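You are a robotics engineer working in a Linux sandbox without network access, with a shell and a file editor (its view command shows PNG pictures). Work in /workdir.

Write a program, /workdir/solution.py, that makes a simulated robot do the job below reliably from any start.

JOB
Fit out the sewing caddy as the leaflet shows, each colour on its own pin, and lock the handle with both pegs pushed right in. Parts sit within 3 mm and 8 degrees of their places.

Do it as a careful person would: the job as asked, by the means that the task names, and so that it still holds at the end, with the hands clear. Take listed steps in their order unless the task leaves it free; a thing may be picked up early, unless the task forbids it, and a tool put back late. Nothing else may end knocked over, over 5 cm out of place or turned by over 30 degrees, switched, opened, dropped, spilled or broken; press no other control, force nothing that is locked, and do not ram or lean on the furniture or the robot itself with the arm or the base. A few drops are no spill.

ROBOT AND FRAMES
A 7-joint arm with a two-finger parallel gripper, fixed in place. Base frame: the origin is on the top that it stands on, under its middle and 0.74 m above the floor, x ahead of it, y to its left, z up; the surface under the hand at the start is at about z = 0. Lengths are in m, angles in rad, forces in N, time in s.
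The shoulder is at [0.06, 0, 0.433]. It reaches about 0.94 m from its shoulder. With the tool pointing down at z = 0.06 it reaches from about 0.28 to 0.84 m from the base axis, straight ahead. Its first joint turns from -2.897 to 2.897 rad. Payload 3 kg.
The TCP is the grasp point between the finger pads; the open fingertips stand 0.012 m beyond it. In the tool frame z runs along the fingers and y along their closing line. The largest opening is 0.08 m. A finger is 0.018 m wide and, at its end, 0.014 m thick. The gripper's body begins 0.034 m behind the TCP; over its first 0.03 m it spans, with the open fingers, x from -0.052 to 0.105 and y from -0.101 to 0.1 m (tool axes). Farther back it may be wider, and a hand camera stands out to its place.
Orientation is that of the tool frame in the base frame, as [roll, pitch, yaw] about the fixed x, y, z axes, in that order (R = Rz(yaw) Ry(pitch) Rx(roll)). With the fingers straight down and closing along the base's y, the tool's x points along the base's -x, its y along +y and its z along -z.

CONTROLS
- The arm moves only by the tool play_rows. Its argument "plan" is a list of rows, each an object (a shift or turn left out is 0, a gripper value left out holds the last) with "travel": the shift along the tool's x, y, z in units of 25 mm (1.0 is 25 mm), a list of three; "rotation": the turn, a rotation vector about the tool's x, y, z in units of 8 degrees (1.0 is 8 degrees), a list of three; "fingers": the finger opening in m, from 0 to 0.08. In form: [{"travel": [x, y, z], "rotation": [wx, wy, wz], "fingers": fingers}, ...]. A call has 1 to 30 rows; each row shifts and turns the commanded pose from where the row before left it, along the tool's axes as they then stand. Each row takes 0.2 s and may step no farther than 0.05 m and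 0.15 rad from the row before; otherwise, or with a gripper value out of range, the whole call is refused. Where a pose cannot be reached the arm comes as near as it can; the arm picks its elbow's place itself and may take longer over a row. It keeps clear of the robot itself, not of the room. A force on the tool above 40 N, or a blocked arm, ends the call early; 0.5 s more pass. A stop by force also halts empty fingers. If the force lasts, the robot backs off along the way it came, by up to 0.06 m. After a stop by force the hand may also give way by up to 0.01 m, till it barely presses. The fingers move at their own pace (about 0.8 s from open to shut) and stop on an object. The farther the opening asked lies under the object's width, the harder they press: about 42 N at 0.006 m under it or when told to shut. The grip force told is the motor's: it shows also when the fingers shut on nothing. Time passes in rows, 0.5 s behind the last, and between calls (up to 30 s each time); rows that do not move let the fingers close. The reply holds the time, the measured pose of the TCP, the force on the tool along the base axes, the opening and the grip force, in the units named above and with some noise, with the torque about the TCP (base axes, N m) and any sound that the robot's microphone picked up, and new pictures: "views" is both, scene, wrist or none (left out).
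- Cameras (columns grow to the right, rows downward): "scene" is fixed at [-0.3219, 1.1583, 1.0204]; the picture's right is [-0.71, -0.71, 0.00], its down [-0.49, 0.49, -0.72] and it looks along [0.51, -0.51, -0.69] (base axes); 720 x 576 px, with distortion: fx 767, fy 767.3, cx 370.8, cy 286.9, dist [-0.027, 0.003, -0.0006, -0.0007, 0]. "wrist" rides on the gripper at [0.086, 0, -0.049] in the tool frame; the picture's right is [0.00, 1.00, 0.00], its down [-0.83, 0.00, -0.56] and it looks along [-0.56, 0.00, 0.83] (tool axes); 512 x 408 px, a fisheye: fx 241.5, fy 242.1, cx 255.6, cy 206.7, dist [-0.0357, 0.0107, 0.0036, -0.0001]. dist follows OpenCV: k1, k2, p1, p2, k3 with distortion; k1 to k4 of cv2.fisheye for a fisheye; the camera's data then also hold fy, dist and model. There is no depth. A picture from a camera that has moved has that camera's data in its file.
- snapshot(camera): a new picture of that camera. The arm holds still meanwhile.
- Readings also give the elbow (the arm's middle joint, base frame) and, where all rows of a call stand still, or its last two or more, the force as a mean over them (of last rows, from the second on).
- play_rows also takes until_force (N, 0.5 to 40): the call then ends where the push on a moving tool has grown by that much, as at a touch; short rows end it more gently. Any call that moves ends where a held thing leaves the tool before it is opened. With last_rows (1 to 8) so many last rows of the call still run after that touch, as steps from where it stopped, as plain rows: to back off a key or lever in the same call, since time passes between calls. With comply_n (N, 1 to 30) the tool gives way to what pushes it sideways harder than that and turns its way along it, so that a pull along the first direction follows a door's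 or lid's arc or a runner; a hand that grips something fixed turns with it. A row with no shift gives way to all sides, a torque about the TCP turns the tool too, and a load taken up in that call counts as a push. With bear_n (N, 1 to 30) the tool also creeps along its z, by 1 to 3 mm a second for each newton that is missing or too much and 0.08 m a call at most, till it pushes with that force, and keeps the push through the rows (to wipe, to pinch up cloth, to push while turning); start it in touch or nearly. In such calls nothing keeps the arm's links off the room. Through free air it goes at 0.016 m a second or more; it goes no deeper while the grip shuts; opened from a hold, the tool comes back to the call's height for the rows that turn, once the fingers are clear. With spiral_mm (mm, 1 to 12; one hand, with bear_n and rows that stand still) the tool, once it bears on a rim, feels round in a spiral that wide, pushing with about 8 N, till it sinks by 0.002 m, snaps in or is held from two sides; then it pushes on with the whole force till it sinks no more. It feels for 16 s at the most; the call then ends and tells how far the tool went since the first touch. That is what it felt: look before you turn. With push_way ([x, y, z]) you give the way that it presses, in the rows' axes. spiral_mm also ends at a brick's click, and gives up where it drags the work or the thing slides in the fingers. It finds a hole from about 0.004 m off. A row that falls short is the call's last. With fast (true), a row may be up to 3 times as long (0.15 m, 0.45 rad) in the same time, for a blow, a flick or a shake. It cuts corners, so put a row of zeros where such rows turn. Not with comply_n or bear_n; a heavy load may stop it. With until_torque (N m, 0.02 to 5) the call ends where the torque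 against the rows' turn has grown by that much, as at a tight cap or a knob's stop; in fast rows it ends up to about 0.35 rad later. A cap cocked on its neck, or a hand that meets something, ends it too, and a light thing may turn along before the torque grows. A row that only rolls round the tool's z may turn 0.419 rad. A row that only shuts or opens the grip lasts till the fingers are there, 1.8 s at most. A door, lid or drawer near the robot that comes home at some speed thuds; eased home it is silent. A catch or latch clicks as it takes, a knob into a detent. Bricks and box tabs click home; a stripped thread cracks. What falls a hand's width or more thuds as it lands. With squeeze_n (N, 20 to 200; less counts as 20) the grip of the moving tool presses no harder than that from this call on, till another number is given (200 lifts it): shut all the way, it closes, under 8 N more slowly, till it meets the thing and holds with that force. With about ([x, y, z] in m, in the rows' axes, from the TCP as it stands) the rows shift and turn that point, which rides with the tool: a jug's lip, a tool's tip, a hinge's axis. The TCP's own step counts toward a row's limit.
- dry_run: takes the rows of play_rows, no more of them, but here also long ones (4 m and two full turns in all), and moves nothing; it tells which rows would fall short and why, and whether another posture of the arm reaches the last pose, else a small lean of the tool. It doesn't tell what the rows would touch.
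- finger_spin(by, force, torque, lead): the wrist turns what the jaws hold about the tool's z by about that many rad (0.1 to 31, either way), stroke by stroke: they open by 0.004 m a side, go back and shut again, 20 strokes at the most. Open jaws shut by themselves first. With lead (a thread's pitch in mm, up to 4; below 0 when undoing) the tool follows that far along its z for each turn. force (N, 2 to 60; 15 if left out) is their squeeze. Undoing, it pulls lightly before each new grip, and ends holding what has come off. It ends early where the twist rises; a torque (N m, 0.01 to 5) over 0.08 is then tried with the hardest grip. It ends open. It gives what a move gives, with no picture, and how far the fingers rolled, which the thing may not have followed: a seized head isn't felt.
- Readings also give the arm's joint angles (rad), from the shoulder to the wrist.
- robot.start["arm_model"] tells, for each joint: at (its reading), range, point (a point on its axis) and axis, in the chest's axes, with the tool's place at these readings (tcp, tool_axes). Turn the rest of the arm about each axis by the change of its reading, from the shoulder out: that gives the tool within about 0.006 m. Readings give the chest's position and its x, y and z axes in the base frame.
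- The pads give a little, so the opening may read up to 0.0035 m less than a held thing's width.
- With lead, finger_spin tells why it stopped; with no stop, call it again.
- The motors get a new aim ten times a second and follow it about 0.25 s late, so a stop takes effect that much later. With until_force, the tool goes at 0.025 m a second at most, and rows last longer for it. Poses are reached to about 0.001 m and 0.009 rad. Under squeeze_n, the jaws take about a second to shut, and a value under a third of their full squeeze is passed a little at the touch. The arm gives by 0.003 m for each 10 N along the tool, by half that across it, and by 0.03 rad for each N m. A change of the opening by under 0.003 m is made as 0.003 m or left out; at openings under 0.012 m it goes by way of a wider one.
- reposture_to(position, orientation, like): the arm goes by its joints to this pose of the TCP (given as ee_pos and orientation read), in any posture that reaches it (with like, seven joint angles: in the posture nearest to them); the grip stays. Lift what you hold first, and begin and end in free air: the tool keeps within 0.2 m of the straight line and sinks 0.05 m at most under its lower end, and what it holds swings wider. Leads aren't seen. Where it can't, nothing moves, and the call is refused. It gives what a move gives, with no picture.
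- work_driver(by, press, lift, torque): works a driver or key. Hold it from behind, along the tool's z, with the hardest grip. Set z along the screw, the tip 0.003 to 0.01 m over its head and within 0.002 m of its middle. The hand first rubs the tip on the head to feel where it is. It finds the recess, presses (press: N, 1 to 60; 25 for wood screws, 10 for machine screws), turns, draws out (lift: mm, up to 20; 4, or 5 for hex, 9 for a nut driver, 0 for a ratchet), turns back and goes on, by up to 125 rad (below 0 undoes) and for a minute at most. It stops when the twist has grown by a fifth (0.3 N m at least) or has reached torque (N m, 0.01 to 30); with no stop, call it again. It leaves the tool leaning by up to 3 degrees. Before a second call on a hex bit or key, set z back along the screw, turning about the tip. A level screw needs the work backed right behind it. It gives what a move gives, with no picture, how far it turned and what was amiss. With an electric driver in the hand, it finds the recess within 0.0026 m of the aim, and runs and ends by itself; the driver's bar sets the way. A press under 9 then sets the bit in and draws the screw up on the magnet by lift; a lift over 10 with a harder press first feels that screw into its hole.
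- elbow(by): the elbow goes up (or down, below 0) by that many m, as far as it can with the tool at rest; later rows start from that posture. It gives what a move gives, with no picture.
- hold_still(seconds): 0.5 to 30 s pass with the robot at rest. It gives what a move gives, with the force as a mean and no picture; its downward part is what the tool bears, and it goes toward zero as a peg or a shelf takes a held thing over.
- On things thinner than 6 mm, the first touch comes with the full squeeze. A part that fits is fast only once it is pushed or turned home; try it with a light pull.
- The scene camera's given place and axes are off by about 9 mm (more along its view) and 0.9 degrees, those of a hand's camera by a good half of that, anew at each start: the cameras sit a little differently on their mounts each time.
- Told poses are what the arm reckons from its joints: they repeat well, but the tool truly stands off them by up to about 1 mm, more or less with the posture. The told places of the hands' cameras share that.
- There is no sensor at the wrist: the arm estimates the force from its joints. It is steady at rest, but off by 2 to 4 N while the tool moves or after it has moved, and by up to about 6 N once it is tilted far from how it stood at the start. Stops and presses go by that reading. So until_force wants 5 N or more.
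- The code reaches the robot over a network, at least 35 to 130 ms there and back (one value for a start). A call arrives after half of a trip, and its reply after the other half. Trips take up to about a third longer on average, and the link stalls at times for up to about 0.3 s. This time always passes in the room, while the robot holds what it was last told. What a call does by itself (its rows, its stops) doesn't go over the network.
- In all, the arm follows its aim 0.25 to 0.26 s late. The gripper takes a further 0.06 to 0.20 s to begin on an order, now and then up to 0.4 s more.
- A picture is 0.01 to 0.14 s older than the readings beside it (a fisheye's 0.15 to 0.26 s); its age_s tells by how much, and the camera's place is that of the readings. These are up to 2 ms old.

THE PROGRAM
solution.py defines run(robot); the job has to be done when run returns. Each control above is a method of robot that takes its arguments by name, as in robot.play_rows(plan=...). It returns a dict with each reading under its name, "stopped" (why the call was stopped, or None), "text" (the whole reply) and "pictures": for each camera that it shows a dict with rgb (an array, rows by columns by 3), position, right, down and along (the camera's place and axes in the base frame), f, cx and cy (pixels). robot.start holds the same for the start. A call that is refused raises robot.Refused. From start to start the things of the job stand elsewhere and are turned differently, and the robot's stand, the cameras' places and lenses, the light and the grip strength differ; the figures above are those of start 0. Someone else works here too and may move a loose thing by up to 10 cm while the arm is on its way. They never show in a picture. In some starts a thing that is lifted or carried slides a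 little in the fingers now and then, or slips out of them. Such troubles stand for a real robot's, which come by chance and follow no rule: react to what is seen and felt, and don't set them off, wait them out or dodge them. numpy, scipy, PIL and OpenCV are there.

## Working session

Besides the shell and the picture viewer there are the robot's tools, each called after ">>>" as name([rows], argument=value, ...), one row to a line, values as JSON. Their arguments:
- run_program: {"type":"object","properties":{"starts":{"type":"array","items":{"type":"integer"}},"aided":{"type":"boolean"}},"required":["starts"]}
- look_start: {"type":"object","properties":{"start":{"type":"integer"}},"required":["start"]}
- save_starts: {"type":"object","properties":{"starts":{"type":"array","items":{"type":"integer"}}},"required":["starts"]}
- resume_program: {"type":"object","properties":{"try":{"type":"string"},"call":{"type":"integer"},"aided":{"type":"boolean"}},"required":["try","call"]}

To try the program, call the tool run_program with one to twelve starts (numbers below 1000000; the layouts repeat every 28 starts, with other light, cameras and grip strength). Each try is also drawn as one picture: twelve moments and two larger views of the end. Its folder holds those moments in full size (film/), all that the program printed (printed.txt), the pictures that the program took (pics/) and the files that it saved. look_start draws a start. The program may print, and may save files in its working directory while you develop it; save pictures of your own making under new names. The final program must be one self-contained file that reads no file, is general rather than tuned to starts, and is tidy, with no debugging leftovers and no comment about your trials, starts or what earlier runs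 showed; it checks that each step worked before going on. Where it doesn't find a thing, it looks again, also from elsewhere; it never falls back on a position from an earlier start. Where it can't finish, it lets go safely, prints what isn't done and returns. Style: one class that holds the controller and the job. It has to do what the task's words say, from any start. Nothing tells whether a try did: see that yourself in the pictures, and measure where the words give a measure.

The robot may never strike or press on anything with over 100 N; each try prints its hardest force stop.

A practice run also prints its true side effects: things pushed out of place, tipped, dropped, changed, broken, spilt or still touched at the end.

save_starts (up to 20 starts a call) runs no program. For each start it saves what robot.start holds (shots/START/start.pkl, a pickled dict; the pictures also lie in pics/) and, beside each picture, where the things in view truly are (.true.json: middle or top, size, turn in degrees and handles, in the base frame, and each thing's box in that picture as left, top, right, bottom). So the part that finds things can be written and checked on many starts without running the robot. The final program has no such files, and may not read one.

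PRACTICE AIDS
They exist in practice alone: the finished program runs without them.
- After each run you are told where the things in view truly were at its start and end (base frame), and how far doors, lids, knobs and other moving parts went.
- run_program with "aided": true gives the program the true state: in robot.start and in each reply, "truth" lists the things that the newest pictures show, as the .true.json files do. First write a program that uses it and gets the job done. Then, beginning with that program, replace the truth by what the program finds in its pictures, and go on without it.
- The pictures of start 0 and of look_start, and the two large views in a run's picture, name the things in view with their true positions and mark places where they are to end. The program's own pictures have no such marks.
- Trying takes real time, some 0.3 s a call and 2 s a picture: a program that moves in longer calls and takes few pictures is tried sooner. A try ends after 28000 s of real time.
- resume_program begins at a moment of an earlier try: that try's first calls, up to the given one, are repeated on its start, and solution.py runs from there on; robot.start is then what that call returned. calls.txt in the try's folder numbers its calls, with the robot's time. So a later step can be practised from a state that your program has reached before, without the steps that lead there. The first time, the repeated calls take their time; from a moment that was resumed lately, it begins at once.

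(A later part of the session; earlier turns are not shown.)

```bash
cd /workdir; ls; ls dev dev/src; wc -l dev/src/*; cat dev/mk.sh
```

```text
__pycache__
dev
mont.py
pics
runs
s3.py
shots
solution.py
start0
survey.py
survey2.py
dev:
ba.py
built.py
caddy_fit.pkl
cal0.pkl
cal1.pkl
cal2.pkl
cam.py
cols.pkl
devtail.py
ex2.py
exbase.py
fake.py
kin.py
lib.py
m_caddy.py
m_div.py
m_look.py
m_mat.py
m_plate.py
m_small.py
mat_fit.pkl
metro.py
mk.sh
mont.py
orth.py
ov.py
src
src_old1
t1.py
t10.py
t11.py
t12.py
t13.py
t14.py
t15.py
t16.py
t17.py
t2.py
t20.py
t21.py
t22.py
t23.py
t24.py
t25.py
t26.py
t27.py
t28.py
t29.py
t3.py
t30.py
t31.py
t32.py
t33.py
t34.py
t35.py
t36.py
t37.py
t4.py
t5.py
t6.py
t7.py
t8.py
t9.py
tones.pkl
x_cap.py
x_close.py
x_div.py
x_man.py
x_survey.py

dev/src:
00_head.py
10_geometry.py
12_colour.py
15_consts.py
20_models.py
30_arm.py
40_fit.py
42_find.py
45_look.py
50_plan.py
60_hand.py
70_job.py
   22 dev/src/00_head.py
  251 dev/src/10_geometry.py
   43 dev/src/12_colour.py
   46 dev/src/15_consts.py
  128 dev/src/20_models.py
  174 dev/src/30_arm.py
  106 dev/src/40_fit.py
  203 dev/src/42_find.py
   81 dev/src/45_look.py
   67 dev/src/50_plan.py
  107 dev/src/60_hand.py
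   80 dev/src/70_job.py
 1308 total
#!/bin/bash
cd /workdir/dev; if [ -n "$1" ]; then cat src/*.py devtail.py "$@" > ../solution.py; else cat src/*.py > ../solution.py; fi
python -m py_compile ../solution.py && wc -l ../solution.py
```

```bash
cd /workdir/dev/src; cat 00_head.py 10_geometry.py 12_colour.py 15_consts.py
```

```text
"""Fits out the sewing caddy.

Every thing is modelled as boxes and turned pieces. The models are found in the pictures by
colour and outline, fitted to the edges there, and used to pick grasps that clear the rest.
"""
from collections import namedtuple
from itertools import product
from types import SimpleNamespace

import cv2
import numpy as np
from numpy.linalg import norm
from scipy.spatial.transform import Rotation

MM = 0.001
DEG = np.pi / 180
UP = np.array([0.0, 0.0, 1.0])

Shape = namedtuple("Shape", "boxes cones lathes drums colours middle radius")
Way = namedtuple("Way", "cost where first joints")


def require(condition, otherwise):
    if not condition:
        raise RuntimeError(otherwise)


# ---------------------------------------------------------------- poses

def pose(rotation=np.eye(3), place=(0, 0, 0)):
    matrix = np.eye(4)
    matrix[:3, :3], matrix[:3, 3] = rotation, place
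    return matrix


def shift(x=0.0, y=0.0, z=0.0):
    return pose(place=(x, y, z))


def turn(axis, angle):
    return pose(Rotation.from_euler(axis, angle).as_matrix())


def twist(vector):
    """The pose of a shift (first three numbers) and a rotation vector."""
    return pose(Rotation.from_rotvec(vector[3:]).as_matrix(), vector[:3])


def untwist(matrix):
    return np.r_[matrix[:3, 3], Rotation.from_matrix(matrix[:3, :3]).as_rotvec()]


def inverse(matrix):
    return np.linalg.inv(matrix)


def apply(matrix, points):
    """Points moved by one pose, or by each of a stack of poses."""
    place = matrix[:3, 3] if matrix.ndim == 2 else matrix[..., None, :3, 3]
    return np.asarray(points) @ np.swapaxes(matrix[..., :3, :3], -1, -2) + place


def unit(vector):
    return vector / (norm(vector, axis=-1, keepdims=True) + 1e-12)


def along(axis, place):
    """A pose at the place with its z along the axis and its y level."""
    z = unit(np.asarray(axis, float))
    y = unit(np.cross(UP, z)) if abs(z[2]) < 0.99999 else np.array([0.0, 1.0, 0.0])
    return pose(np.c_[np.cross(y, z), y, z], place)


def gap(one, other):
    """The distance and the angle between two poses."""
    step = untwist(inverse(one) @ other)
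    return norm(step[:3]), norm(step[3:])


def blend(one, other, share):
    return one @ twist(untwist(inverse(one) @ other) * share)


def slant(axis, other=(0, 0, 1)):
    return np.arccos(np.clip(np.dot(axis, other), -1, 1))


def tilt_cost(tools):
    tilt = slant(-tools[..., :3, 2])
    return np.where(tilt < 75 * DEG, (tilt / (30 * DEG)) ** 2, np.inf)


def levers(frame, points, slopes):
    """How values with these slopes at the points change as the points shift and turn with the frame."""
    slopes = slopes @ frame[:3, :3]
    return np.c_[slopes, np.cross(apply(inverse(frame), points), slopes)]


# ---------------------------------------------------------------- shapes

def box(x0, x1, y0, y1, z0, z1, colour):
    return "box", np.array([sorted((x0, x1)), sorted((y0, y1)), sorted((z0, z1))]).T * MM, colour


def lathe(profile, x=0.0, y=0.0):
    """A turned piece: rows of radius, height and the colour up to that point."""
    return "lathe", np.array([(x, y) + row[:2] for row in profile]) * MM, [row[2] for row in profile[1:]]


def solid(*pieces):
    """Gathers boxes and turned pieces (given in mm) into one shape."""
    boxes = [piece for piece in pieces if piece[0] == "box"]
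    lathes = [piece for piece in pieces if piece[0] == "lathe"]
    cones = [np.c_[rows[:-1], rows[1:, 2:]] for _, rows, _ in lathes]
    hulls = [corners for _, corners, _ in boxes]
    drums = [(*rows[0, :2], rows[:, 2].max(), rows[:, 3].min(), rows[:, 3].max()) for _, rows, _ in lathes]
    ends = np.array(hulls + [[(x - r, y - r, z0), (x + r, y + r, z1)] for x, y, r, z0, z1 in drums])
    low, high = ends[:, 0].min(0), ends[:, 1].max(0)
    return Shape(np.array(hulls).reshape(-1, 2, 3), np.vstack(cones + [np.zeros((0, 6))]),
                 [piece[1:] for piece in lathes], np.array(drums).reshape(-1, 5),
                 [piece[2] for piece in boxes] + [colour for piece in lathes for colour in piece[2]],
                 (low + high) / 2, norm(high - low) / 2)


def cast(shape, where, eye, rays):
    """How far each ray from the eye goes till it meets the shape, and which face that is."""
    eye, rays = apply(inverse(where), eye), rays @ where[:3, :3]
    depth, face = np.full(len(rays), np.inf), np.full(len(rays), -1)
    aim = shape.middle - eye
    near = np.flatnonzero(norm(aim - rays * np.maximum(rays @ aim, 0)[:, None], axis=1) < shape.radius)
    if not len(near):
        return depth, face
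    rays = np.where(np.abs(rays[near]) < 1e-4, 1e-4, rays[near])
    ends = (shape.boxes - eye)[None] / rays[:, None, None]
    enter, leave = ends.min(2).max(2), ends.max(2).min(2)
    hits = [np.where((enter < leave) & (enter > 0), enter, np.inf)]
    x, y, r0, z0, r1, z1 = shape.cones.T
    t0, dt = (z0 - eye[2]) / rays[:, 2:], (z1 - z0) / rays[:, 2:]
    ax, ay = eye[0] - x + t0 * rays[:, :1], eye[1] - y + t0 * rays[:, 1:2]
    bx, by = dt * rays[:, :1], dt * rays[:, 1:2]
    a, b = bx * bx + by * by - (r1 - r0) ** 2, ax * bx + ay * by - r0 * (r1 - r0)
    with np.errstate(invalid="ignore", divide="ignore"):
        root = np.sqrt(b * b - a * (ax * ax + ay * ay - r0 * r0))
        share = np.array([(-b - root) / a, (-b + root) / a])
        t = t0 + share * dt
        hits.append(np.where((share >= 0) & (share <= 1) & (t > 0), t, np.inf).min(0))
    hits = np.hstack(hits)
    depth[near] = hits.min(1)
    face[near] = np.where(np.isfinite(depth[near]), hits.argmin(1), -1)
    return depth, face


def mirrored(shape, where, points, faces, rays):
    """The rays as the faces of a turned shape throw them back at these points."""
    _, _, r0, z0, r1, z1 = shape.cones[faces].T
    radial = unit(apply(inverse(where), points)[:, :2])
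    normals = unit(np.c_[radial * (z1 - z0)[:, None], r0 - r1]) @ where[:3, :3].T
    return rays - 2 * normals * (rays * normals).sum(1, keepdims=True)


def distance(shape, where, points, within=0.05):
    """Signed distance of the points from the shape, up to a limit; turned pieces count as full drums."""
    flat, middle = points.reshape(-1, 3), apply(where, shape.middle)
    least = np.full(len(flat), within)
    near = np.flatnonzero(np.einsum("ni,ni->n", flat - middle, flat - middle) < (shape.radius + within) ** 2)
    x, y, z = apply(inverse(where), flat[near]).T
    offsets = [[np.abs(v - (low + high) / 2) - (high - low) / 2 for v, (low, high) in zip((x, y, z), corners.T)]
               for corners in shape.boxes]
    offsets += [[np.hypot(x - x0, y - y0) - r, np.abs(z - (z0 + z1) / 2) - (z1 - z0) / 2]
                for x0, y0, r, z0, z1 in shape.drums]
    least[near] = np.min([norm(np.maximum(d, 0), axis=0) + np.minimum(np.max(d, 0), 0) for d in offsets], 0)
    return np.minimum(least, within).reshape(points.shape[:-1])


def spread(length, spacing):
    count = max(1, int(round(length / spacing)))
    return (np.arange(count)[:, None] + 0.5) / count


def skin(shape, spacing):
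    """Points all over the shape's faces, edges included."""
    patches = []
    for corners in shape.boxes:
        ticks = [np.linspace(low, high, int(np.ceil((high - low) / spacing)) + 1) for low, high in corners.T]
        grid = np.stack(np.meshgrid(*ticks), -1).reshape(-1, 3)
        patches.append(grid[((grid == corners[0]) | (grid == corners[1])).any(1)])
    for x, y, r0, z0, r1, z1 in shape.cones:
        rings = np.linspace((r0, z0), (r1, z1), int(np.ceil(np.hypot(r1 - r0, z1 - z0) / spacing)) + 1)
        rings = [(r, z, 2 * np.pi * spread(2 * np.pi * r, spacing)) for r, z in rings]
        patches.append(np.vstack([np.c_[x + r * np.cos(a), y + r * np.sin(a), z + 0 * a] for r, z, a in rings]))
    return np.vstack(patches)


def outline(shape, where, eye, spacing):
    """Points and directions of the shape's creases and contours as seen from the eye (shape's frame)."""
    eye = apply(inverse(where), eye)
    points, tangents = [np.zeros((0, 3))], [np.zeros((0, 3))]

    def line(start, end):
        shares = spread(norm(end - start), spacing)
        points.append(start + shares * (end - start))
        tangents.append(np.tile(unit(end - start), (len(shares), 1)))

    for corners in shape.boxes:
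        for axis in range(3):
            u, v = (axis + 1) % 3, (axis + 2) % 3
            for i, j in ((0, 0), (0, 1), (1, 0), (1, 1)):
                faces_eye = (eye[u] > corners[i, u]) == i or (eye[v] > corners[j, v]) == j
                if faces_eye and corners[1, axis] - corners[0, axis] > spacing / 2:
                    ends = corners.copy()
                    ends[:, u], ends[:, v] = corners[i, u], corners[j, v]
                    line(*ends)
    for rows, colours in shape.lathes:
        centre, r, z = np.r_[rows[0, :2], 0], rows[:, 2], rows[:, 3]
        away, bearing = np.hypot(*(eye - centre)[:2]) + 1e-9, np.arctan2(*(eye - centre)[1::-1])
        steps = unit(np.c_[np.diff(r), np.diff(z)])
        for k, (dr, dz) in enumerate(steps):
            cosine = (r[k] + dr / dz * (eye[2] - z[k])) / away if dz > 0.01 else 2
            if abs(cosine) < 1 and np.hypot(r[k + 1] - r[k], z[k + 1] - z[k]) > spacing / 3:
                for angle in bearing + np.arccos(cosine) * np.array([1, -1]):
                    radial = np.array([np.cos(angle), np.sin(angle), 0])
                    line(centre + r[k] * radial + z[k] * UP, centre + r[k + 1] * radial + z[k + 1] * UP)
        for k in np.flatnonzero(r > 0):
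            angles = 2 * np.pi * spread(2 * np.pi * r[k], spacing)[:, 0]
            before, after = max(k - 1, 0), min(k, len(steps) - 1)
            facing = [dz * (away * np.cos(angles - bearing) - r[k]) > dr * (eye[2] - z[k])
                      for dr, dz in steps[[before, after]]]
            crease = before == after or steps[before] @ steps[after] < 0.75 or colours[before] != colours[after]
            angles = angles[facing[0] | facing[1] if crease else facing[0] != facing[1]]
            points.append(centre + np.c_[r[k] * np.cos(angles), r[k] * np.sin(angles), z[k] + 0 * angles])
            tangents.append(np.c_[-np.sin(angles), np.cos(angles), 0 * angles])
    return np.vstack(points), np.vstack(tangents)


# ---------------------------------------------------------------- lenses

def told_camera(picture):
    axes = Rotation.from_matrix(np.transpose([picture["right"], picture["down"], picture["along"]]))
    return pose(axes.as_matrix(), picture["position"])


def project(lens, camera, points):
    """Pixels of points for a camera at the given pose."""
    x, y, z = np.moveaxis((points - camera[:3, 3]) @ camera[:3, :3], -1, 0)
    k, radius = lens["dist"], np.hypot(x, y) + 1e-12
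    if lens["model"] == "fisheye":
        angle = np.arctan2(radius, z)
        scale = angle * np.polyval([*k[3::-1], 1], angle * angle) / radius
    else:
        z = np.maximum(z, 0.3 * radius + 1e-6)
        scale = np.polyval([k[4], k[1], k[0], 1], (radius / z) ** 2) / z
    return np.stack([lens["cx"] + lens["f"] * scale * x, lens["cy"] + lens["fy"] * scale * y], -1)


def sight(lens, camera, pixels):
    """Unit rays through pixels for a camera at the given pose."""
    x, y = (pixels[..., 0] - lens["cx"]) / lens["f"], (pixels[..., 1] - lens["cy"]) / lens["fy"]
    k, fisheye = lens["dist"], lens["model"] == "fisheye"
    bent = true = np.hypot(x, y) + 1e-12
    for _ in range(6):
        true = bent / np.polyval([*k[3::-1], 1] if fisheye else [k[4], k[1], k[0], 1], true * true)
    angle = true if fisheye else np.arctan(true)
    return np.stack([np.sin(angle) * x / bent, np.sin(angle) * y / bent, np.cos(angle)], -1) @ camera[:3, :3].T


def sample(image, pixels):
    """The image's values at any array of pixels."""
    flat = pixels.reshape(-1, 2).astype(np.float32)
    padded = np.resize(flat, (len(flat) // 1024 + 1, 1024, 2)) if len(flat) else np.zeros((1, 1, 2), np.float32)
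    values = cv2.remap(image, padded, None, cv2.INTER_LINEAR, borderMode=cv2.BORDER_REPLICATE)
    return values.reshape(-1, *image.shape[2:])[:len(flat)].reshape(pixels.shape[:-1] + image.shape[2:])


# ---------------------------------------------------------------- colours

# Logarithms of red to green, blue to green and brightness, less the mat's: the middle, then the spread.
COLOURS = dict(
    mat=(0, -0.02, -0.2, 0.12, 0.12, 0.9), paper=(0.37, -0.44, 0.7, 0.13, 0.14, 0.7),
    table=(0.84, -1.08, 0.1, 0.18, 0.2, 1), wood=(0.7, -1.06, 0.1, 0.2, 0.28, 1.3),
    felt=(0.48, -0.79, 0.4, 0.11, 0.15, 0.9), walnut=(0.9, -0.86, -0.7, 0.24, 0.28, 1.3),
    brass=(0.87, -1.8, -0.4, 0.35, 0.55, 1.3), black=(0.4, -0.42, -2, 0.4, 0.45, 0.8),
    red=(2.15, -0.3, -1.3, 0.5, 0.3, 0.9), orange=(1.6, -1.7, -0.3, 0.3, 0.42, 1.2),
    yellow=(0.75, -2.3, -0.5, 0.18, 0.42, 1.2), green=(-0.5, -1.4, -1.1, 0.28, 0.3, 1.1),
    blue=(-0.22, 0.85, -1, 0.28, 0.35, 1.1), purple=(1.07, 0.8, -1.3, 0.25, 0.32, 1.1),
    velvet=(2.3, -0.15, -0.25, 0.7, 0.2, 0.55), pink=(1.05, -0.07, 0.5, 0.4, 0.14, 0.8),
    steel=(0.3, -0.38, -0.6, 0.15, 0.18, 1.2), shine=(0.3, -0.38, 0.4, 0.12, 0.15, 0.9),
    hollow=(0.5, -0.7, -1, 0.4, 0.6, 1.3), cream=(0.43, -0.66, 0.6, 0.12, 0.17, 1.1))


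def tones_of(light):
    """Colour ratios and brightness, with the camera's softening of bright lights undone."""
    red, green, blue = np.moveaxis(np.log((light + 0.004) / (1.15 - light)), -1, 0)
    return np.dstack([red - green, blue - green, np.log(light.mean(2) + 0.004)])


def mat_tone(tones):
    """The mat's tone in a picture: the commonest one among the bluest of the muted colours."""
    tones = tones[(norm(tones[..., :2], axis=2) < 0.8) & (tones[..., 2] > -2.8)]
    blueness = tones[:, 1] - tones[:, 0]
    tone = np.median(tones[blueness >= np.percentile(blueness, 92)], 0)
    for _ in range(3):
        tone = np.median(tones[norm((tones - tone)[:, :2], axis=1) < 0.12], 0)
    return tone


def likeness(tones, colours):
    return np.exp(-0.5 * (((tones - colours[..., :3]) / colours[..., 3:]) ** 2).sum(-1))


def grain_of(light):
    """How clearly an edge runs through each pixel, as the cosine and sine of twice its direction."""
    dx, dy = (cv2.Sobel(np.log(light + 0.02), -1, *order, scale=1 / 8) for order in ((1, 0), (0, 1)))
    xx, yy, xy = (dx * dx).sum(2), (dy * dy).sum(2), (dx * dy).sum(2)
    return cv2.GaussianBlur(np.dstack([yy - xx, -2 * xy]) / (xx + yy + 0.01)[..., None], (0, 0), 1.2)


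# ---------------------------------------------------------------- settings

def slack(across, up, tilt, spin):
    """How far a fit may move a thing (mm and degrees), along and about the axes that it is told in."""
    return np.array([across * MM, across * MM, up * MM, tilt * DEG, tilt * DEG, spin * DEG])


SIDES = (1, -1)
SPINS = np.array([turn("z", angle) for angle in np.arange(0, 360, 15) * DEG])
HALF_TURNS = SPINS[::12]
FLIP = turn("x", np.pi)

STRETCHED_ELBOW = 0.47
WRIST_RADIUS = 0.062
HUB = np.array([0.4, 0, 0])
DETOURS = list(product(np.arange(0.09, 0.37, 0.03), (0, 0.05, 0.15)))
ROOM = 22 * MM

GAMMA = 1.6
GAZE = shift(0.086, 0, -0.048) @ turn("y", -20 * DEG)
DISC = 1.15 * np.array([(x, y, 0) for x, y in product(np.linspace(-1, 1, 21), repeat=2) if np.hypot(x, y) < 1.01])
CELL = 6 * MM
GROUND = np.arange(-0.4, 1.2, CELL), np.arange(-1.1, 1.1, CELL)
ATTITUDES = [UP, -UP, *SPINS[:, :3, 0], *(SPINS[::3] @ turn("y", 35 * DEG))[:, :3, 2]]
SEEN, SURE = 0.22, 0.42
FIXED = slack(1e-3, 1e-3, 1e-3, 1e-3)
LOOSE = slack(3, 1.5, 10, 10)
RESTING = slack(1, 0.3, 0.3, 1)
STEADY = slack(1.5, 0.3, 0.15, 0.5)
IN_HAND = np.array([1 * MM, 0.4 * MM, 1 * MM, 0.3 * DEG, 1.5 * DEG, 0.3 * DEG])

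# What is looked at on the mat (mm), from how far (mm), from which side and how far off the vertical (degrees).
TOUR = [((-280, -130), 270, 0, 25), ((-260, -150), 250, -90, 20), ((-30, -140), 240, 180, 20),
        ((0, -140), 250, -90, 20), ((0, -140), 240, 70, 12), ((30, -140), 240, 0, 20), ((200, -270), 250, 135, 10),
        ((290, -100), 260, 180, 25), ((290, -90), 260, -90, 20), ((340, -110), 230, 60, 15)]
TOUR_OPENINGS = [0.08, 0.08, 0.05, 0.03, 0.015, 0.065, 0.08, 0.08, 0.08, 0.08]

ATTEMPTS = 9
PLAY = 10 * MM
HOVER = 65 * MM
LEANS = np.array([0, 10, 20, 30, 40, 45, 50, 60, 70, 80, 90]) * DEG
ROCKS = np.array([shift(z=4 * MM) @ turn("x", angle * DEG) @ shift(z=-4 * MM) for angle in (0, 6.5, -6.5)])
SPOTS = np.array([shift(x * MM, y * MM, 9 * MM) for x in range(-320, 321, 20) for y in range(-225, 40, 20)])
PROBES = np.array([(0, 0), (0, 0), (1.3, 0), (-1.3, 0), (0, 1.2), (0, -1.2), (2.6, 0), (-2.6, 0)]) * MM
```

```bash
cd /workdir/dev/src; cat 20_models.py 30_arm.py
```

```text
# ---------------------------------------------------------------- the things (sizes in mm)

PINS = dict(red=-102, orange=-64, yellow=-19, green=19, blue=64, purple=102)
FLOOR = 20

CADDY = solid(
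    box(-126, 126, -81, 81, 10, FLOOR, "felt"),
    *[box(-135, 135, 81 * s, 90 * s, 10, 50, "walnut") for s in SIDES],
    *[box(126 * s, 135 * s, -81, 81, 10, 50, "walnut") for s in SIDES],
    *[box(120.5 * s, 126 * s, 3.4 * t, 8 * t, FLOOR, 47.5, "walnut") for s in SIDES for t in SIDES],
    *[box(x + 3.4 * t, x + 8 * t, 75.5 * s, 81 * s, FLOOR, 47.5, "walnut")
      for x in (-42, 42) for s in SIDES for t in SIDES],
    *[box(146 * s, 151 * s, -13.5, 13.5, 11, 49.5, "brass") for s in SIDES],
    *[box(135 * s, 146 * s, 8.4 * t, 13.5 * t, 11, 49.5, "brass") for s in SIDES for t in SIDES],
    *[lathe([(2.5, FLOOR), (2.5, 51.5, "brass"), (1.8, 54.5, "brass"), (0, 54.5, "brass")], x, 43)
      for x in PINS.values()],
    lathe([(28, FLOOR), (28, 28.5, "wood"), (24, 28.5, "wood"), (24, FLOOR, "wood")], -82, -42),
    lathe([(16.2, FLOOR), (16.2, 40, "wood"), (11.3, 40, "wood"), (11.3, FLOOR, "wood")], -18, -42),
    lathe([(12, FLOOR), (12, 46, "wood"), (6.4, 46, "wood")], 21, -42),
    lathe([(6.4, 46), (4.7, 58, "wood"), (0, 58, "wood")], 21, -42),
    lathe([(13, FLOOR), (13, 50, "wood"), (2, 50, "wood")], 83, -42),
    lathe([(2, 50), (2, 66, "brass"), (0, 66, "brass")], 83, -42))
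LONG_DIVIDER = solid(
    box(-38.6, 38.6, -3, 3, 0, 36, "wood"),
    *[box(45.4 * s, 125.5 * s, -3, 3, 0, 36, "wood") for s in SIDES],
    *[box(38.6 * s, 45.4 * s, -3, 3, 0, 18, "wood") for s in SIDES])
CROSS_DIVIDER = solid(
    box(-80.5, 80.5, -3, 3, 18, 36, "wood"), *[box(3.4 * s, 80.5 * s, -3, 3, 0, 18, "wood") for s in SIDES])
HANDLE = solid(
    box(-145.2, 145.2, -7.5, 7.5, 111, 125, "walnut"),
    *[box(135.5 * s, 145.5 * s, -7.8, 7.8, 0, 111, "walnut") for s in SIDES])
REELS = {colour: solid(lathe([
    (3.3, 8), (3.3, 0, "hollow"), (14.5, 0, "wood"), (14.5, 3.5, "wood"), (13.6, 3.5, "wood"), (13.6, 48.5, colour),
    (14.5, 48.5, "wood"), (14.5, 52, "wood"), (3.3, 52, "wood"), (3.3, 44, "hollow")])) for colour in PINS}
PINCUSHION = solid(lathe([
    (0, 0), (23, 0, "wood"), (23, 37, "wood"), (22, 37, "wood"),
    *[(22 * np.cos(a), 37 + 20 * np.sin(a), "velvet") for a in np.arange(15, 91, 15) * DEG]]))
THIMBLE = solid(lathe([
    (0, 15), (7.2, 15, "steel"), (7.2, 0, "steel"), (10.1, 0, "shine"), (9.4, 17, "shine"), (8.15, 20.2, "shine"),
    (0.1, 20.5, "shine"), (0, 23, "shine")]))
NEEDLE_CASE = solid(lathe([
    (0, 0), (10, 0, "black"), (10, 51.5, "black"), (11, 51.5, "brass"), (11, 67, "brass"), (7, 74, "brass"),
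    (0, 74, "brass")]))
BOBBIN = solid(lathe([(2.7, 0), (10.5, 0, "pink"), (10.5, 12, "pink"), (2.7, 12, "pink"), (2.7, 0, "hollow")]))
PEG = solid(lathe([(0, 0), (1.9, 0, "wood"), (3.9, 3, "wood"), (3.9, 24, "wood")]),
            lathe([(3.9, 24), (9, 24, "cream"), (9, 40, "cream"), (0, 40, "cream")]))

MAT_TOP = 9
MAT = solid(box(-360, 360, -259.5, 259.5, 5, MAT_TOP - 0.3, "wood"), box(-352, 352, -251.5, 251.5, 8, MAT_TOP, "mat"))
TABLE = solid(box(-1200, 1200, -1200, 1200, -50, 0, "table"), box(-1200, 1200, 275, 400, 0, 900, "paper"))
RESTS = solid(
    *[box(224 * s, 242 * s, -218, -192, MAT_TOP, 17, "wood") for s in SIDES],
    *[box(206 * s, 217 * s, -213, -197, MAT_TOP, 22, "wood") for s in SIDES],
    *[box(x - 7, x + 7, 7, 24, MAT_TOP, 17, "wood") for x in (-93, 93)],
    *[box(x - 8.5, x + 8.5, y - 7, y + 7, MAT_TOP, 17, "wood") for x in (-215, -275) for y in (-100, 12)],
    *[box(-352, -324, y - 12, y + 12, MAT_TOP, 27, "wood") for y in (-230, 51)],
    *[box(340 + 11.5 * s, 340 + 17 * s, -6.5, 27.5, MAT_TOP, 25, "wood") for s in SIDES],
    *[box(323, 357, 10.5 + 11.5 * s, 10.5 + 17 * s, MAT_TOP, 25, "wood") for s in SIDES])
WORKPLACE = solid(box(-480, 560, -500, 200, -50, 200, "wood"))
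LEAFLET = solid(box(-210, 210, 0, 3, 0, 297, "paper"))
LEAFLET_ON_MAT = shift(0, 62.6 * MM, 15 * MM) @ turn("x", -30.8 * DEG)
PEDESTAL = solid(box(-300, 147, -217, 217, 67, 102, "black"), lathe([(100, 102), (100, 520, "paper")], 50, 0))

PAD_LINES = np.array([[(8.8, 1.5, 9.4), (8.8, 7, 9.4)], [(8.8, 9.4, 8), (8.8, 9.4, -5)],
                      [(-6.9, 6, -6.6), (-6.9, 1.5, -6.6)]])
PAD_NORMALS = np.repeat([(0, 0, 1), (0, 1, 0), (-1, 0, 0), (0, 0, 1), (0, -1, 0), (-1, 0, 0)], 8, 0) * MM
BODY = solid(box(-22, 22, -103, 103, -108, -32, "paper"))
PALM = solid(
    box(-20, 20, -94, 94, -45, -34, "paper"), box(-20, 20, -101, 101, -108, -45, "paper"),
    box(-52, -20, -17, 17, -80, -43, "black"),
    box(76, 108, -13, 13, -80, -48, "black"), box(20, 90, -10, 10, -96, -72, "black"),
    lathe([(44, -158), (44, -108, "paper")]), lathe([(36, -150), (36, -112, "paper"), (0, -112, "paper")], -37, -37))


def fingers(opening):
    y = opening / 2 / MM
    return solid(*[box(-x, x, (y + inner) * s, (y + outer) * s, z0, z1, "black") for s in SIDES
                   for x, inner, outer, z0, z1 in ((9, 0, 14, -6, 12), (10, 7, 20, -16, -6), (10.5, 12, 26, -34, -16))])


def pad_edges(opening):
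    """Points and directions of the pads' tips, outer edges and far top edges, as the hand's camera sees them."""
    ends = PAD_LINES * MM + (0, opening / 2, 0)
    ends = np.vstack([ends, ends * (1, -1, 1)])
    ways = ends[:, 1:] - ends[:, :1]
    return (ends[:, :1] + spread(8, 1) * ways).reshape(-1, 3), unit(ways[:, 0]).repeat(8, 0)


def thing(name, shape, where=None, mark=None, **more):
    return SimpleNamespace(name=name, shape=shape, pose=where, mark=mark, held=False, **more)


def kit():
    """The parts in the leaflet's order.

    A mark is the colour that a small part is known by, and how high on the part that is; a long
    part has a rest on the mat instead. A seat is the part's pose in the caddy, the entry how far
    back along its z it is clear of that. A hold, the best first, is a point (x, z) of the part,
    how far the TCP stays behind that point, and the hand's roll about the part's x.
    """
    def at(x, y, z, axis="z", angle=0):
        return shift(x * MM, y * MM, z * MM) @ turn(axis, angle * DEG)

    def part(name, shape, seat, entry, width, holds, mark=None, rest=None, flips=False):
        alike = SPINS if mark else HALF_TURNS
        return thing(
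            name, shape, mark=mark, rest=rest, seat=seat, entry=entry * MM, width=width * MM,
            holds=np.multiply(holds, (MM, MM, MM, DEG)), points=skin(shape, 6 * MM), last=None, sure=False, fitted=None,
            alike=np.vstack([alike, shift(*2 * shape.middle) @ FLIP @ alike]) if flips else alike)

    return [
        part("long divider", LONG_DIVIDER, at(0, 0, FLOOR), 30, 6, [(0, 35, 0, 0)], rest=at(0, 15.5, MAT_TOP)),
        *[part("cross divider", CROSS_DIVIDER, at(42 * s, 0, FLOOR, "z", 90), 30, 6,
               [(x * t, 33, 0, 0) for x in (18, 60) for t in SIDES], rest=at(30 * s - 245, -44.5, MAT_TOP, "z", 90))
          for s in SIDES],
        *[part(f"{colour} reel", REELS[colour], at(x, 43, FLOOR), 34.5, 29, [(0, 42, 0, 0), (0, 44, 4, 0)],
               (colour, 26), flips=True) for colour, x in PINS.items()],
        part("pincushion", PINCUSHION, at(-82, -42, FLOOR), 8.5, 46, [(0, 32, 4, 0), (0, 34, 8, 0)], ("velvet", 45)),
        part("thimble", THIMBLE, at(21, -42, 46), 12, 20, [(0, 11, 4, 0), (0, 13, 7, 0)], ("shine", 12)),
        part("needle case", NEEDLE_CASE, at(-18, -42, FLOOR), 20, 22, [(0, 60, 0, 0), (0, 60, 6, 0)], ("brass", 62)),
        part("bobbin", BOBBIN, at(83, -42, 50), 16, 21, [(0, 6, 8, 0), (0, 8, 8.5, 0)], ("pink", 6), flips=True),
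        part("handle", HANDLE, at(0, 0, 16), 33.5, 16,
             [(70, 118, 0, 0), (0, 118, 0, 0), *[(0, 118, 0, 40 * s) for s in SIDES]],
             rest=at(-338, -89.5, MAT_TOP, "z", 90)),
        *[part("peg", PEG, at(127 * s, 0, 36, "y", 90 * s), 24, 18,
               [(0, z, back, 0) for z in (38, 41) for back in (5, 7.5)], ("cream", 32)) for s in SIDES]]


class CaddyFitter:
    """The robot's controller and the job."""

    def __init__(self, robot):
        self.robot = robot
        model, chest = robot.start["arm_model"], robot.start["chest position"]
        self.home, self.limits = np.array(model["at"]), np.array(model["range"])
        self.limits[3, 0] = STRETCHED_ELBOW
        self.pivots, self.axes = np.array(model["point"]) + chest, unit(np.array(model["axis"]))
        self.home_tool = pose(Rotation.from_matrix(np.transpose(model["tool_axes"])).as_matrix(),
                              np.add(model["tcp"], chest))
        self.palm_points = skin(PALM, 11 * MM)
        self.mat, self.table, self.rests = thing("mat", MAT), thing("table", TABLE), thing("rests", RESTS)
        self.leaflet, self.caddy = thing("leaflet", LEAFLET), thing("caddy", CADDY)
        self.parts = kit()
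        self.things = [self.mat, self.table, self.rests, self.leaflet, self.caddy,
                       thing("pedestal", PEDESTAL, np.eye(4)), *self.parts]
        self.tints, self.dice, self.whim = {}, np.random.default_rng(0), 0
        self.note(robot.start)
        self.mount = self.told_mount = inverse(self.tool) @ told_camera(robot.start["pictures"]["wrist"])

    # ------------------------------------------------------------ kinematics

    def forward(self, joints):
        """Tool poses, joint places and joint axes for a stack of postures."""
        chain, places, axes = np.eye(4)[None].repeat(len(joints), 0), [], []
        for angles, pivot, axis in zip((joints - self.home).T, self.pivots, self.axes):
            places.append(chain[:, :3, :3] @ pivot + chain[:, :3, 3])
            axes.append(chain[:, :3, :3] @ axis)
            link = np.eye(4)[None].repeat(len(joints), 0)
            link[:, :3, :3] = Rotation.from_rotvec(np.outer(angles, axis)).as_matrix()
            link[:, :3, 3] = pivot - link[:, :3, :3] @ pivot
            chain = chain @ link
        return chain @ self.home_tool, np.stack(places, 1), np.stack(axes, 1)

    def postures(self, goals, seed=None):
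        """Joint angles for a stack of tool poses, and how far each stays from its limits (-1: no way)."""
        if seed is None:
            wrist = goals[:, :3, 3] - 0.2 * goals[:, :3, 2] - self.pivots[0]
            seed = np.tile([0, 0.4, 0, 2.1, 0, 0.65, 0], (len(goals), 1))
            seed[:, 0] = np.arctan2(wrist[:, 1], wrist[:, 0])
            neutral = self.forward(seed)[0]
            x, y = np.einsum("nij,nik->knj", neutral[:, :3, :2], goals[:, :3, :2])
            roll = np.arctan2(x[:, 1] - y[:, 0], x[:, 0] + y[:, 1])
            seed[:, 6] = (roll - self.limits[6].mean() + np.pi) % (2 * np.pi) - np.pi + self.limits[6].mean()
        joints = np.broadcast_to(seed, (len(goals), 7))
        low, high = self.limits.T
        for left in range(50, 0, -1):
            tools, places, axes = self.forward(joints)
            turns = Rotation.from_matrix(goals[:, :3, :3] @ tools[:, :3, :3].transpose(0, 2, 1)).as_rotvec()
            error = np.c_[goals[:, :3, 3] - tools[:, :3, 3], 0.3 * turns]
            levers = np.dstack([np.cross(axes, tools[:, None, :3, 3] - places), 0.3 * axes])
            jacobian = levers.transpose(0, 2, 1)
            solver = levers @ inverse(jacobian @ levers + 1e-4 * np.eye(6))
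            ease = np.maximum(low + 0.35 - joints, 0) - np.maximum(joints - high + 0.35, 0)
            ease[:, 2] -= 0.15 * joints[:, 2]
            ease = ease[..., None] * (left > 8)
            step = (solver @ (error[..., None] - jacobian @ ease) + ease)[..., 0]
            joints = np.clip(joints + step / np.maximum(1, np.abs(step).max(1, keepdims=True) / 0.3), low, high)
        margin = np.minimum(joints - low, high - joints).min(1)
        return joints, np.where(norm(error, axis=1) < 1 * MM, margin, -1)

    # ------------------------------------------------------------ moving

    def note(self, reply):
        """Takes in a reply's readings; tells whether the call ran to its end."""
        self.tool = pose(Rotation.from_euler("xyz", reply["orientation"]).as_matrix(), reply["ee_pos"])
        self.joints, self.opening, self.reply = np.array(reply["joint angles"]), reply["width"], reply
        for part in self.in_hand():
            if self.opening < 1.2 * MM or "left the tool" in (reply["stopped"] or ""):
                self.let_go(part)
                self.lose(part, "slipped out of the fingers")
        return not reply["stopped"] and not any("out of reach" in key for key in reply)

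    def play(self, rows, **options):
        return all(self.note(self.robot.play_rows(plan=rows[k:k + 30], **options)) for k in range(0, len(rows), 30))

    def feel(self, goal, pace, rest=2, **options):
        """Moves the tool straight toward a pose, by at most `pace` a row; tells whether it got there."""
        way, spin = goal[:3, 3] - self.tool[:3, 3], untwist(inverse(self.tool) @ goal)[3:]
        count = int(np.ceil(max(norm(way) / pace, norm(spin) / 0.1, 1)))
        axes = [self.tool[:3, :3] @ Rotation.from_rotvec(spin * k / count).as_matrix() for k in range(count)]
        rows = [{"travel": list(way @ frame / count / (25 * MM)), "rotation": list(spin / count / (8 * DEG))}
                for frame in axes]
        return self.play(rows + [{}] * rest, **options)

    def move(self, goal, pace=0.025, rest=2, **options):
        require(self.feel(goal, pace, rest, **options), "the arm was held up")

    def grip(self, opening):
        self.play([{"fingers": float(np.clip(opening, 0, 0.08))}])

    def ways_out(self, tool, joints):
        """Poses above the tool's, some of them toward the middle, with their levels and postures."""
        hub = HUB if self.mat.pose is None else apply(self.mat.pose, (0, -0.2, 0))
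        inward = unit((hub - tool[:3, 3])[:2])
        vias = np.array([shift(*step * inward, max(level - tool[2, 3], 0)) @ tool for level, step in DETOURS])
        raised, margins = self.postures(vias, joints)
        return [(level, step, via, posture) for (level, step), via, posture, margin
                in zip(DETOURS, vias, raised, margins) if margin > 0.03]

    def route(self, goal, joints):
        """The least detour to a pose and posture that leaves enough room, or None."""
        load = np.vstack([self.palm_points, skin(fingers(self.opening), 8 * MM)]
                         + [apply(part.pose, part.points) for part in self.in_hand()])

        def leads_clear(end, via):
            room = self.least_distance(apply(np.linspace(end, via, 8), load), 8 * MM)
            return room.min() > room[0] - 2 * MM

        routes = product(self.ways_out(self.tool, self.joints), self.ways_out(goal, joints))
        routes = sorted(((out, back) for out, back in routes if out[0] == back[0]),
                        key=lambda route: route[0][0] + route[0][1] + route[1][1])
        for (_, _, first, start), (_, _, last, end) in routes:
            swing = np.linspace(start, end, 25)
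            if (self.arm_room(swing).min() > ROOM and leads_clear(self.tool, first) and leads_clear(goal, last)
                    and self.least_distance(apply(self.forward(swing)[0], load), 2 * ROOM).min() > ROOM):
                return first, last, end, goal
        return None

    def follow(self, route):
        first, last, joints, goal = route
        if gap(self.tool, first)[0] > 2 * MM:
            self.move(first, rest=0)
        try:
            reply = self.robot.reposture_to(position=list(last[:3, 3]), like=list(joints),
                                            orientation=list(Rotation.from_matrix(last[:3, :3]).as_euler("xyz")))
        except self.robot.Refused as refusal:
            raise RuntimeError("the arm cannot take up that posture") from refusal
        require(self.note(reply), "the arm was held up")
        self.move(goal)

    def travel(self, goal, joints):
        route = self.route(goal, joints)
        require(route, "there is no clear way for the arm")
        self.follow(route)

    # ------------------------------------------------------------ clearance

    def in_hand(self):
        return [part for part in self.parts if part.held]

    def obstacles(self):
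        return [other for other in self.things if other.pose is not None and not other.held]

    def least_distance(self, points, within, skip=None):
        """How near each stack of points comes to the things."""
        return np.min([distance(other.shape, other.pose, points, within).min(tuple(range(1, points.ndim - 1)))
                       for other in self.obstacles() if other is not skip], 0)

    def arm_room(self, joints):
        """How far wrist and forearm stay from the things, for a stack of postures."""
        tools, places, axes = self.forward(joints)
        wrist, forearm = places[:, 5], places[:, 3] - places[:, 5]
        spine = [apply(tools, [(0, 0, -0.21)])[:, 0], wrist + 0.04 * axes[:, 5], wrist - 0.04 * axes[:, 5],
                 wrist + 0.25 * forearm, wrist + 0.5 * forearm]
        return self.least_distance(np.stack(spine, 1), 0.12) - WRIST_RADIUS

    def rate(self, paths, opening, part=None):
        """Costs and first postures of short paths (a stack of stacks of tool poses); inf where barred."""
        cost, joints = tilt_cost(paths[:, -1]), np.zeros((len(paths), 7))
        for points, least, ample, skip in ((self.palm_points, 2 * MM, 14 * MM, None),
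                                           (skin(fingers(opening), 4.5 * MM), 0.5 * MM, 6 * MM, part)):
            free = np.flatnonzero(np.isfinite(cost))
            room = self.least_distance(apply(paths[free], points), ample, skip)
            cost[free] += np.where(room > least, 3 * ((ample - room) / (ample - least)) ** 2, np.inf)
        free = np.flatnonzero(np.isfinite(cost))
        if len(free):
            last, last_margin = self.postures(paths[free, -1])
            joints[free], first_margin = self.postures(paths[free, 0], last)
            margin = np.minimum(first_margin, last_margin)
            cost[free] += np.where((margin > 0.08) & (self.arm_room(last) > 0),
                                   30 * np.maximum(0.35 - margin, 0) ** 2, np.inf)
        return cost + self.whim * self.dice.random(len(cost)), joints
```

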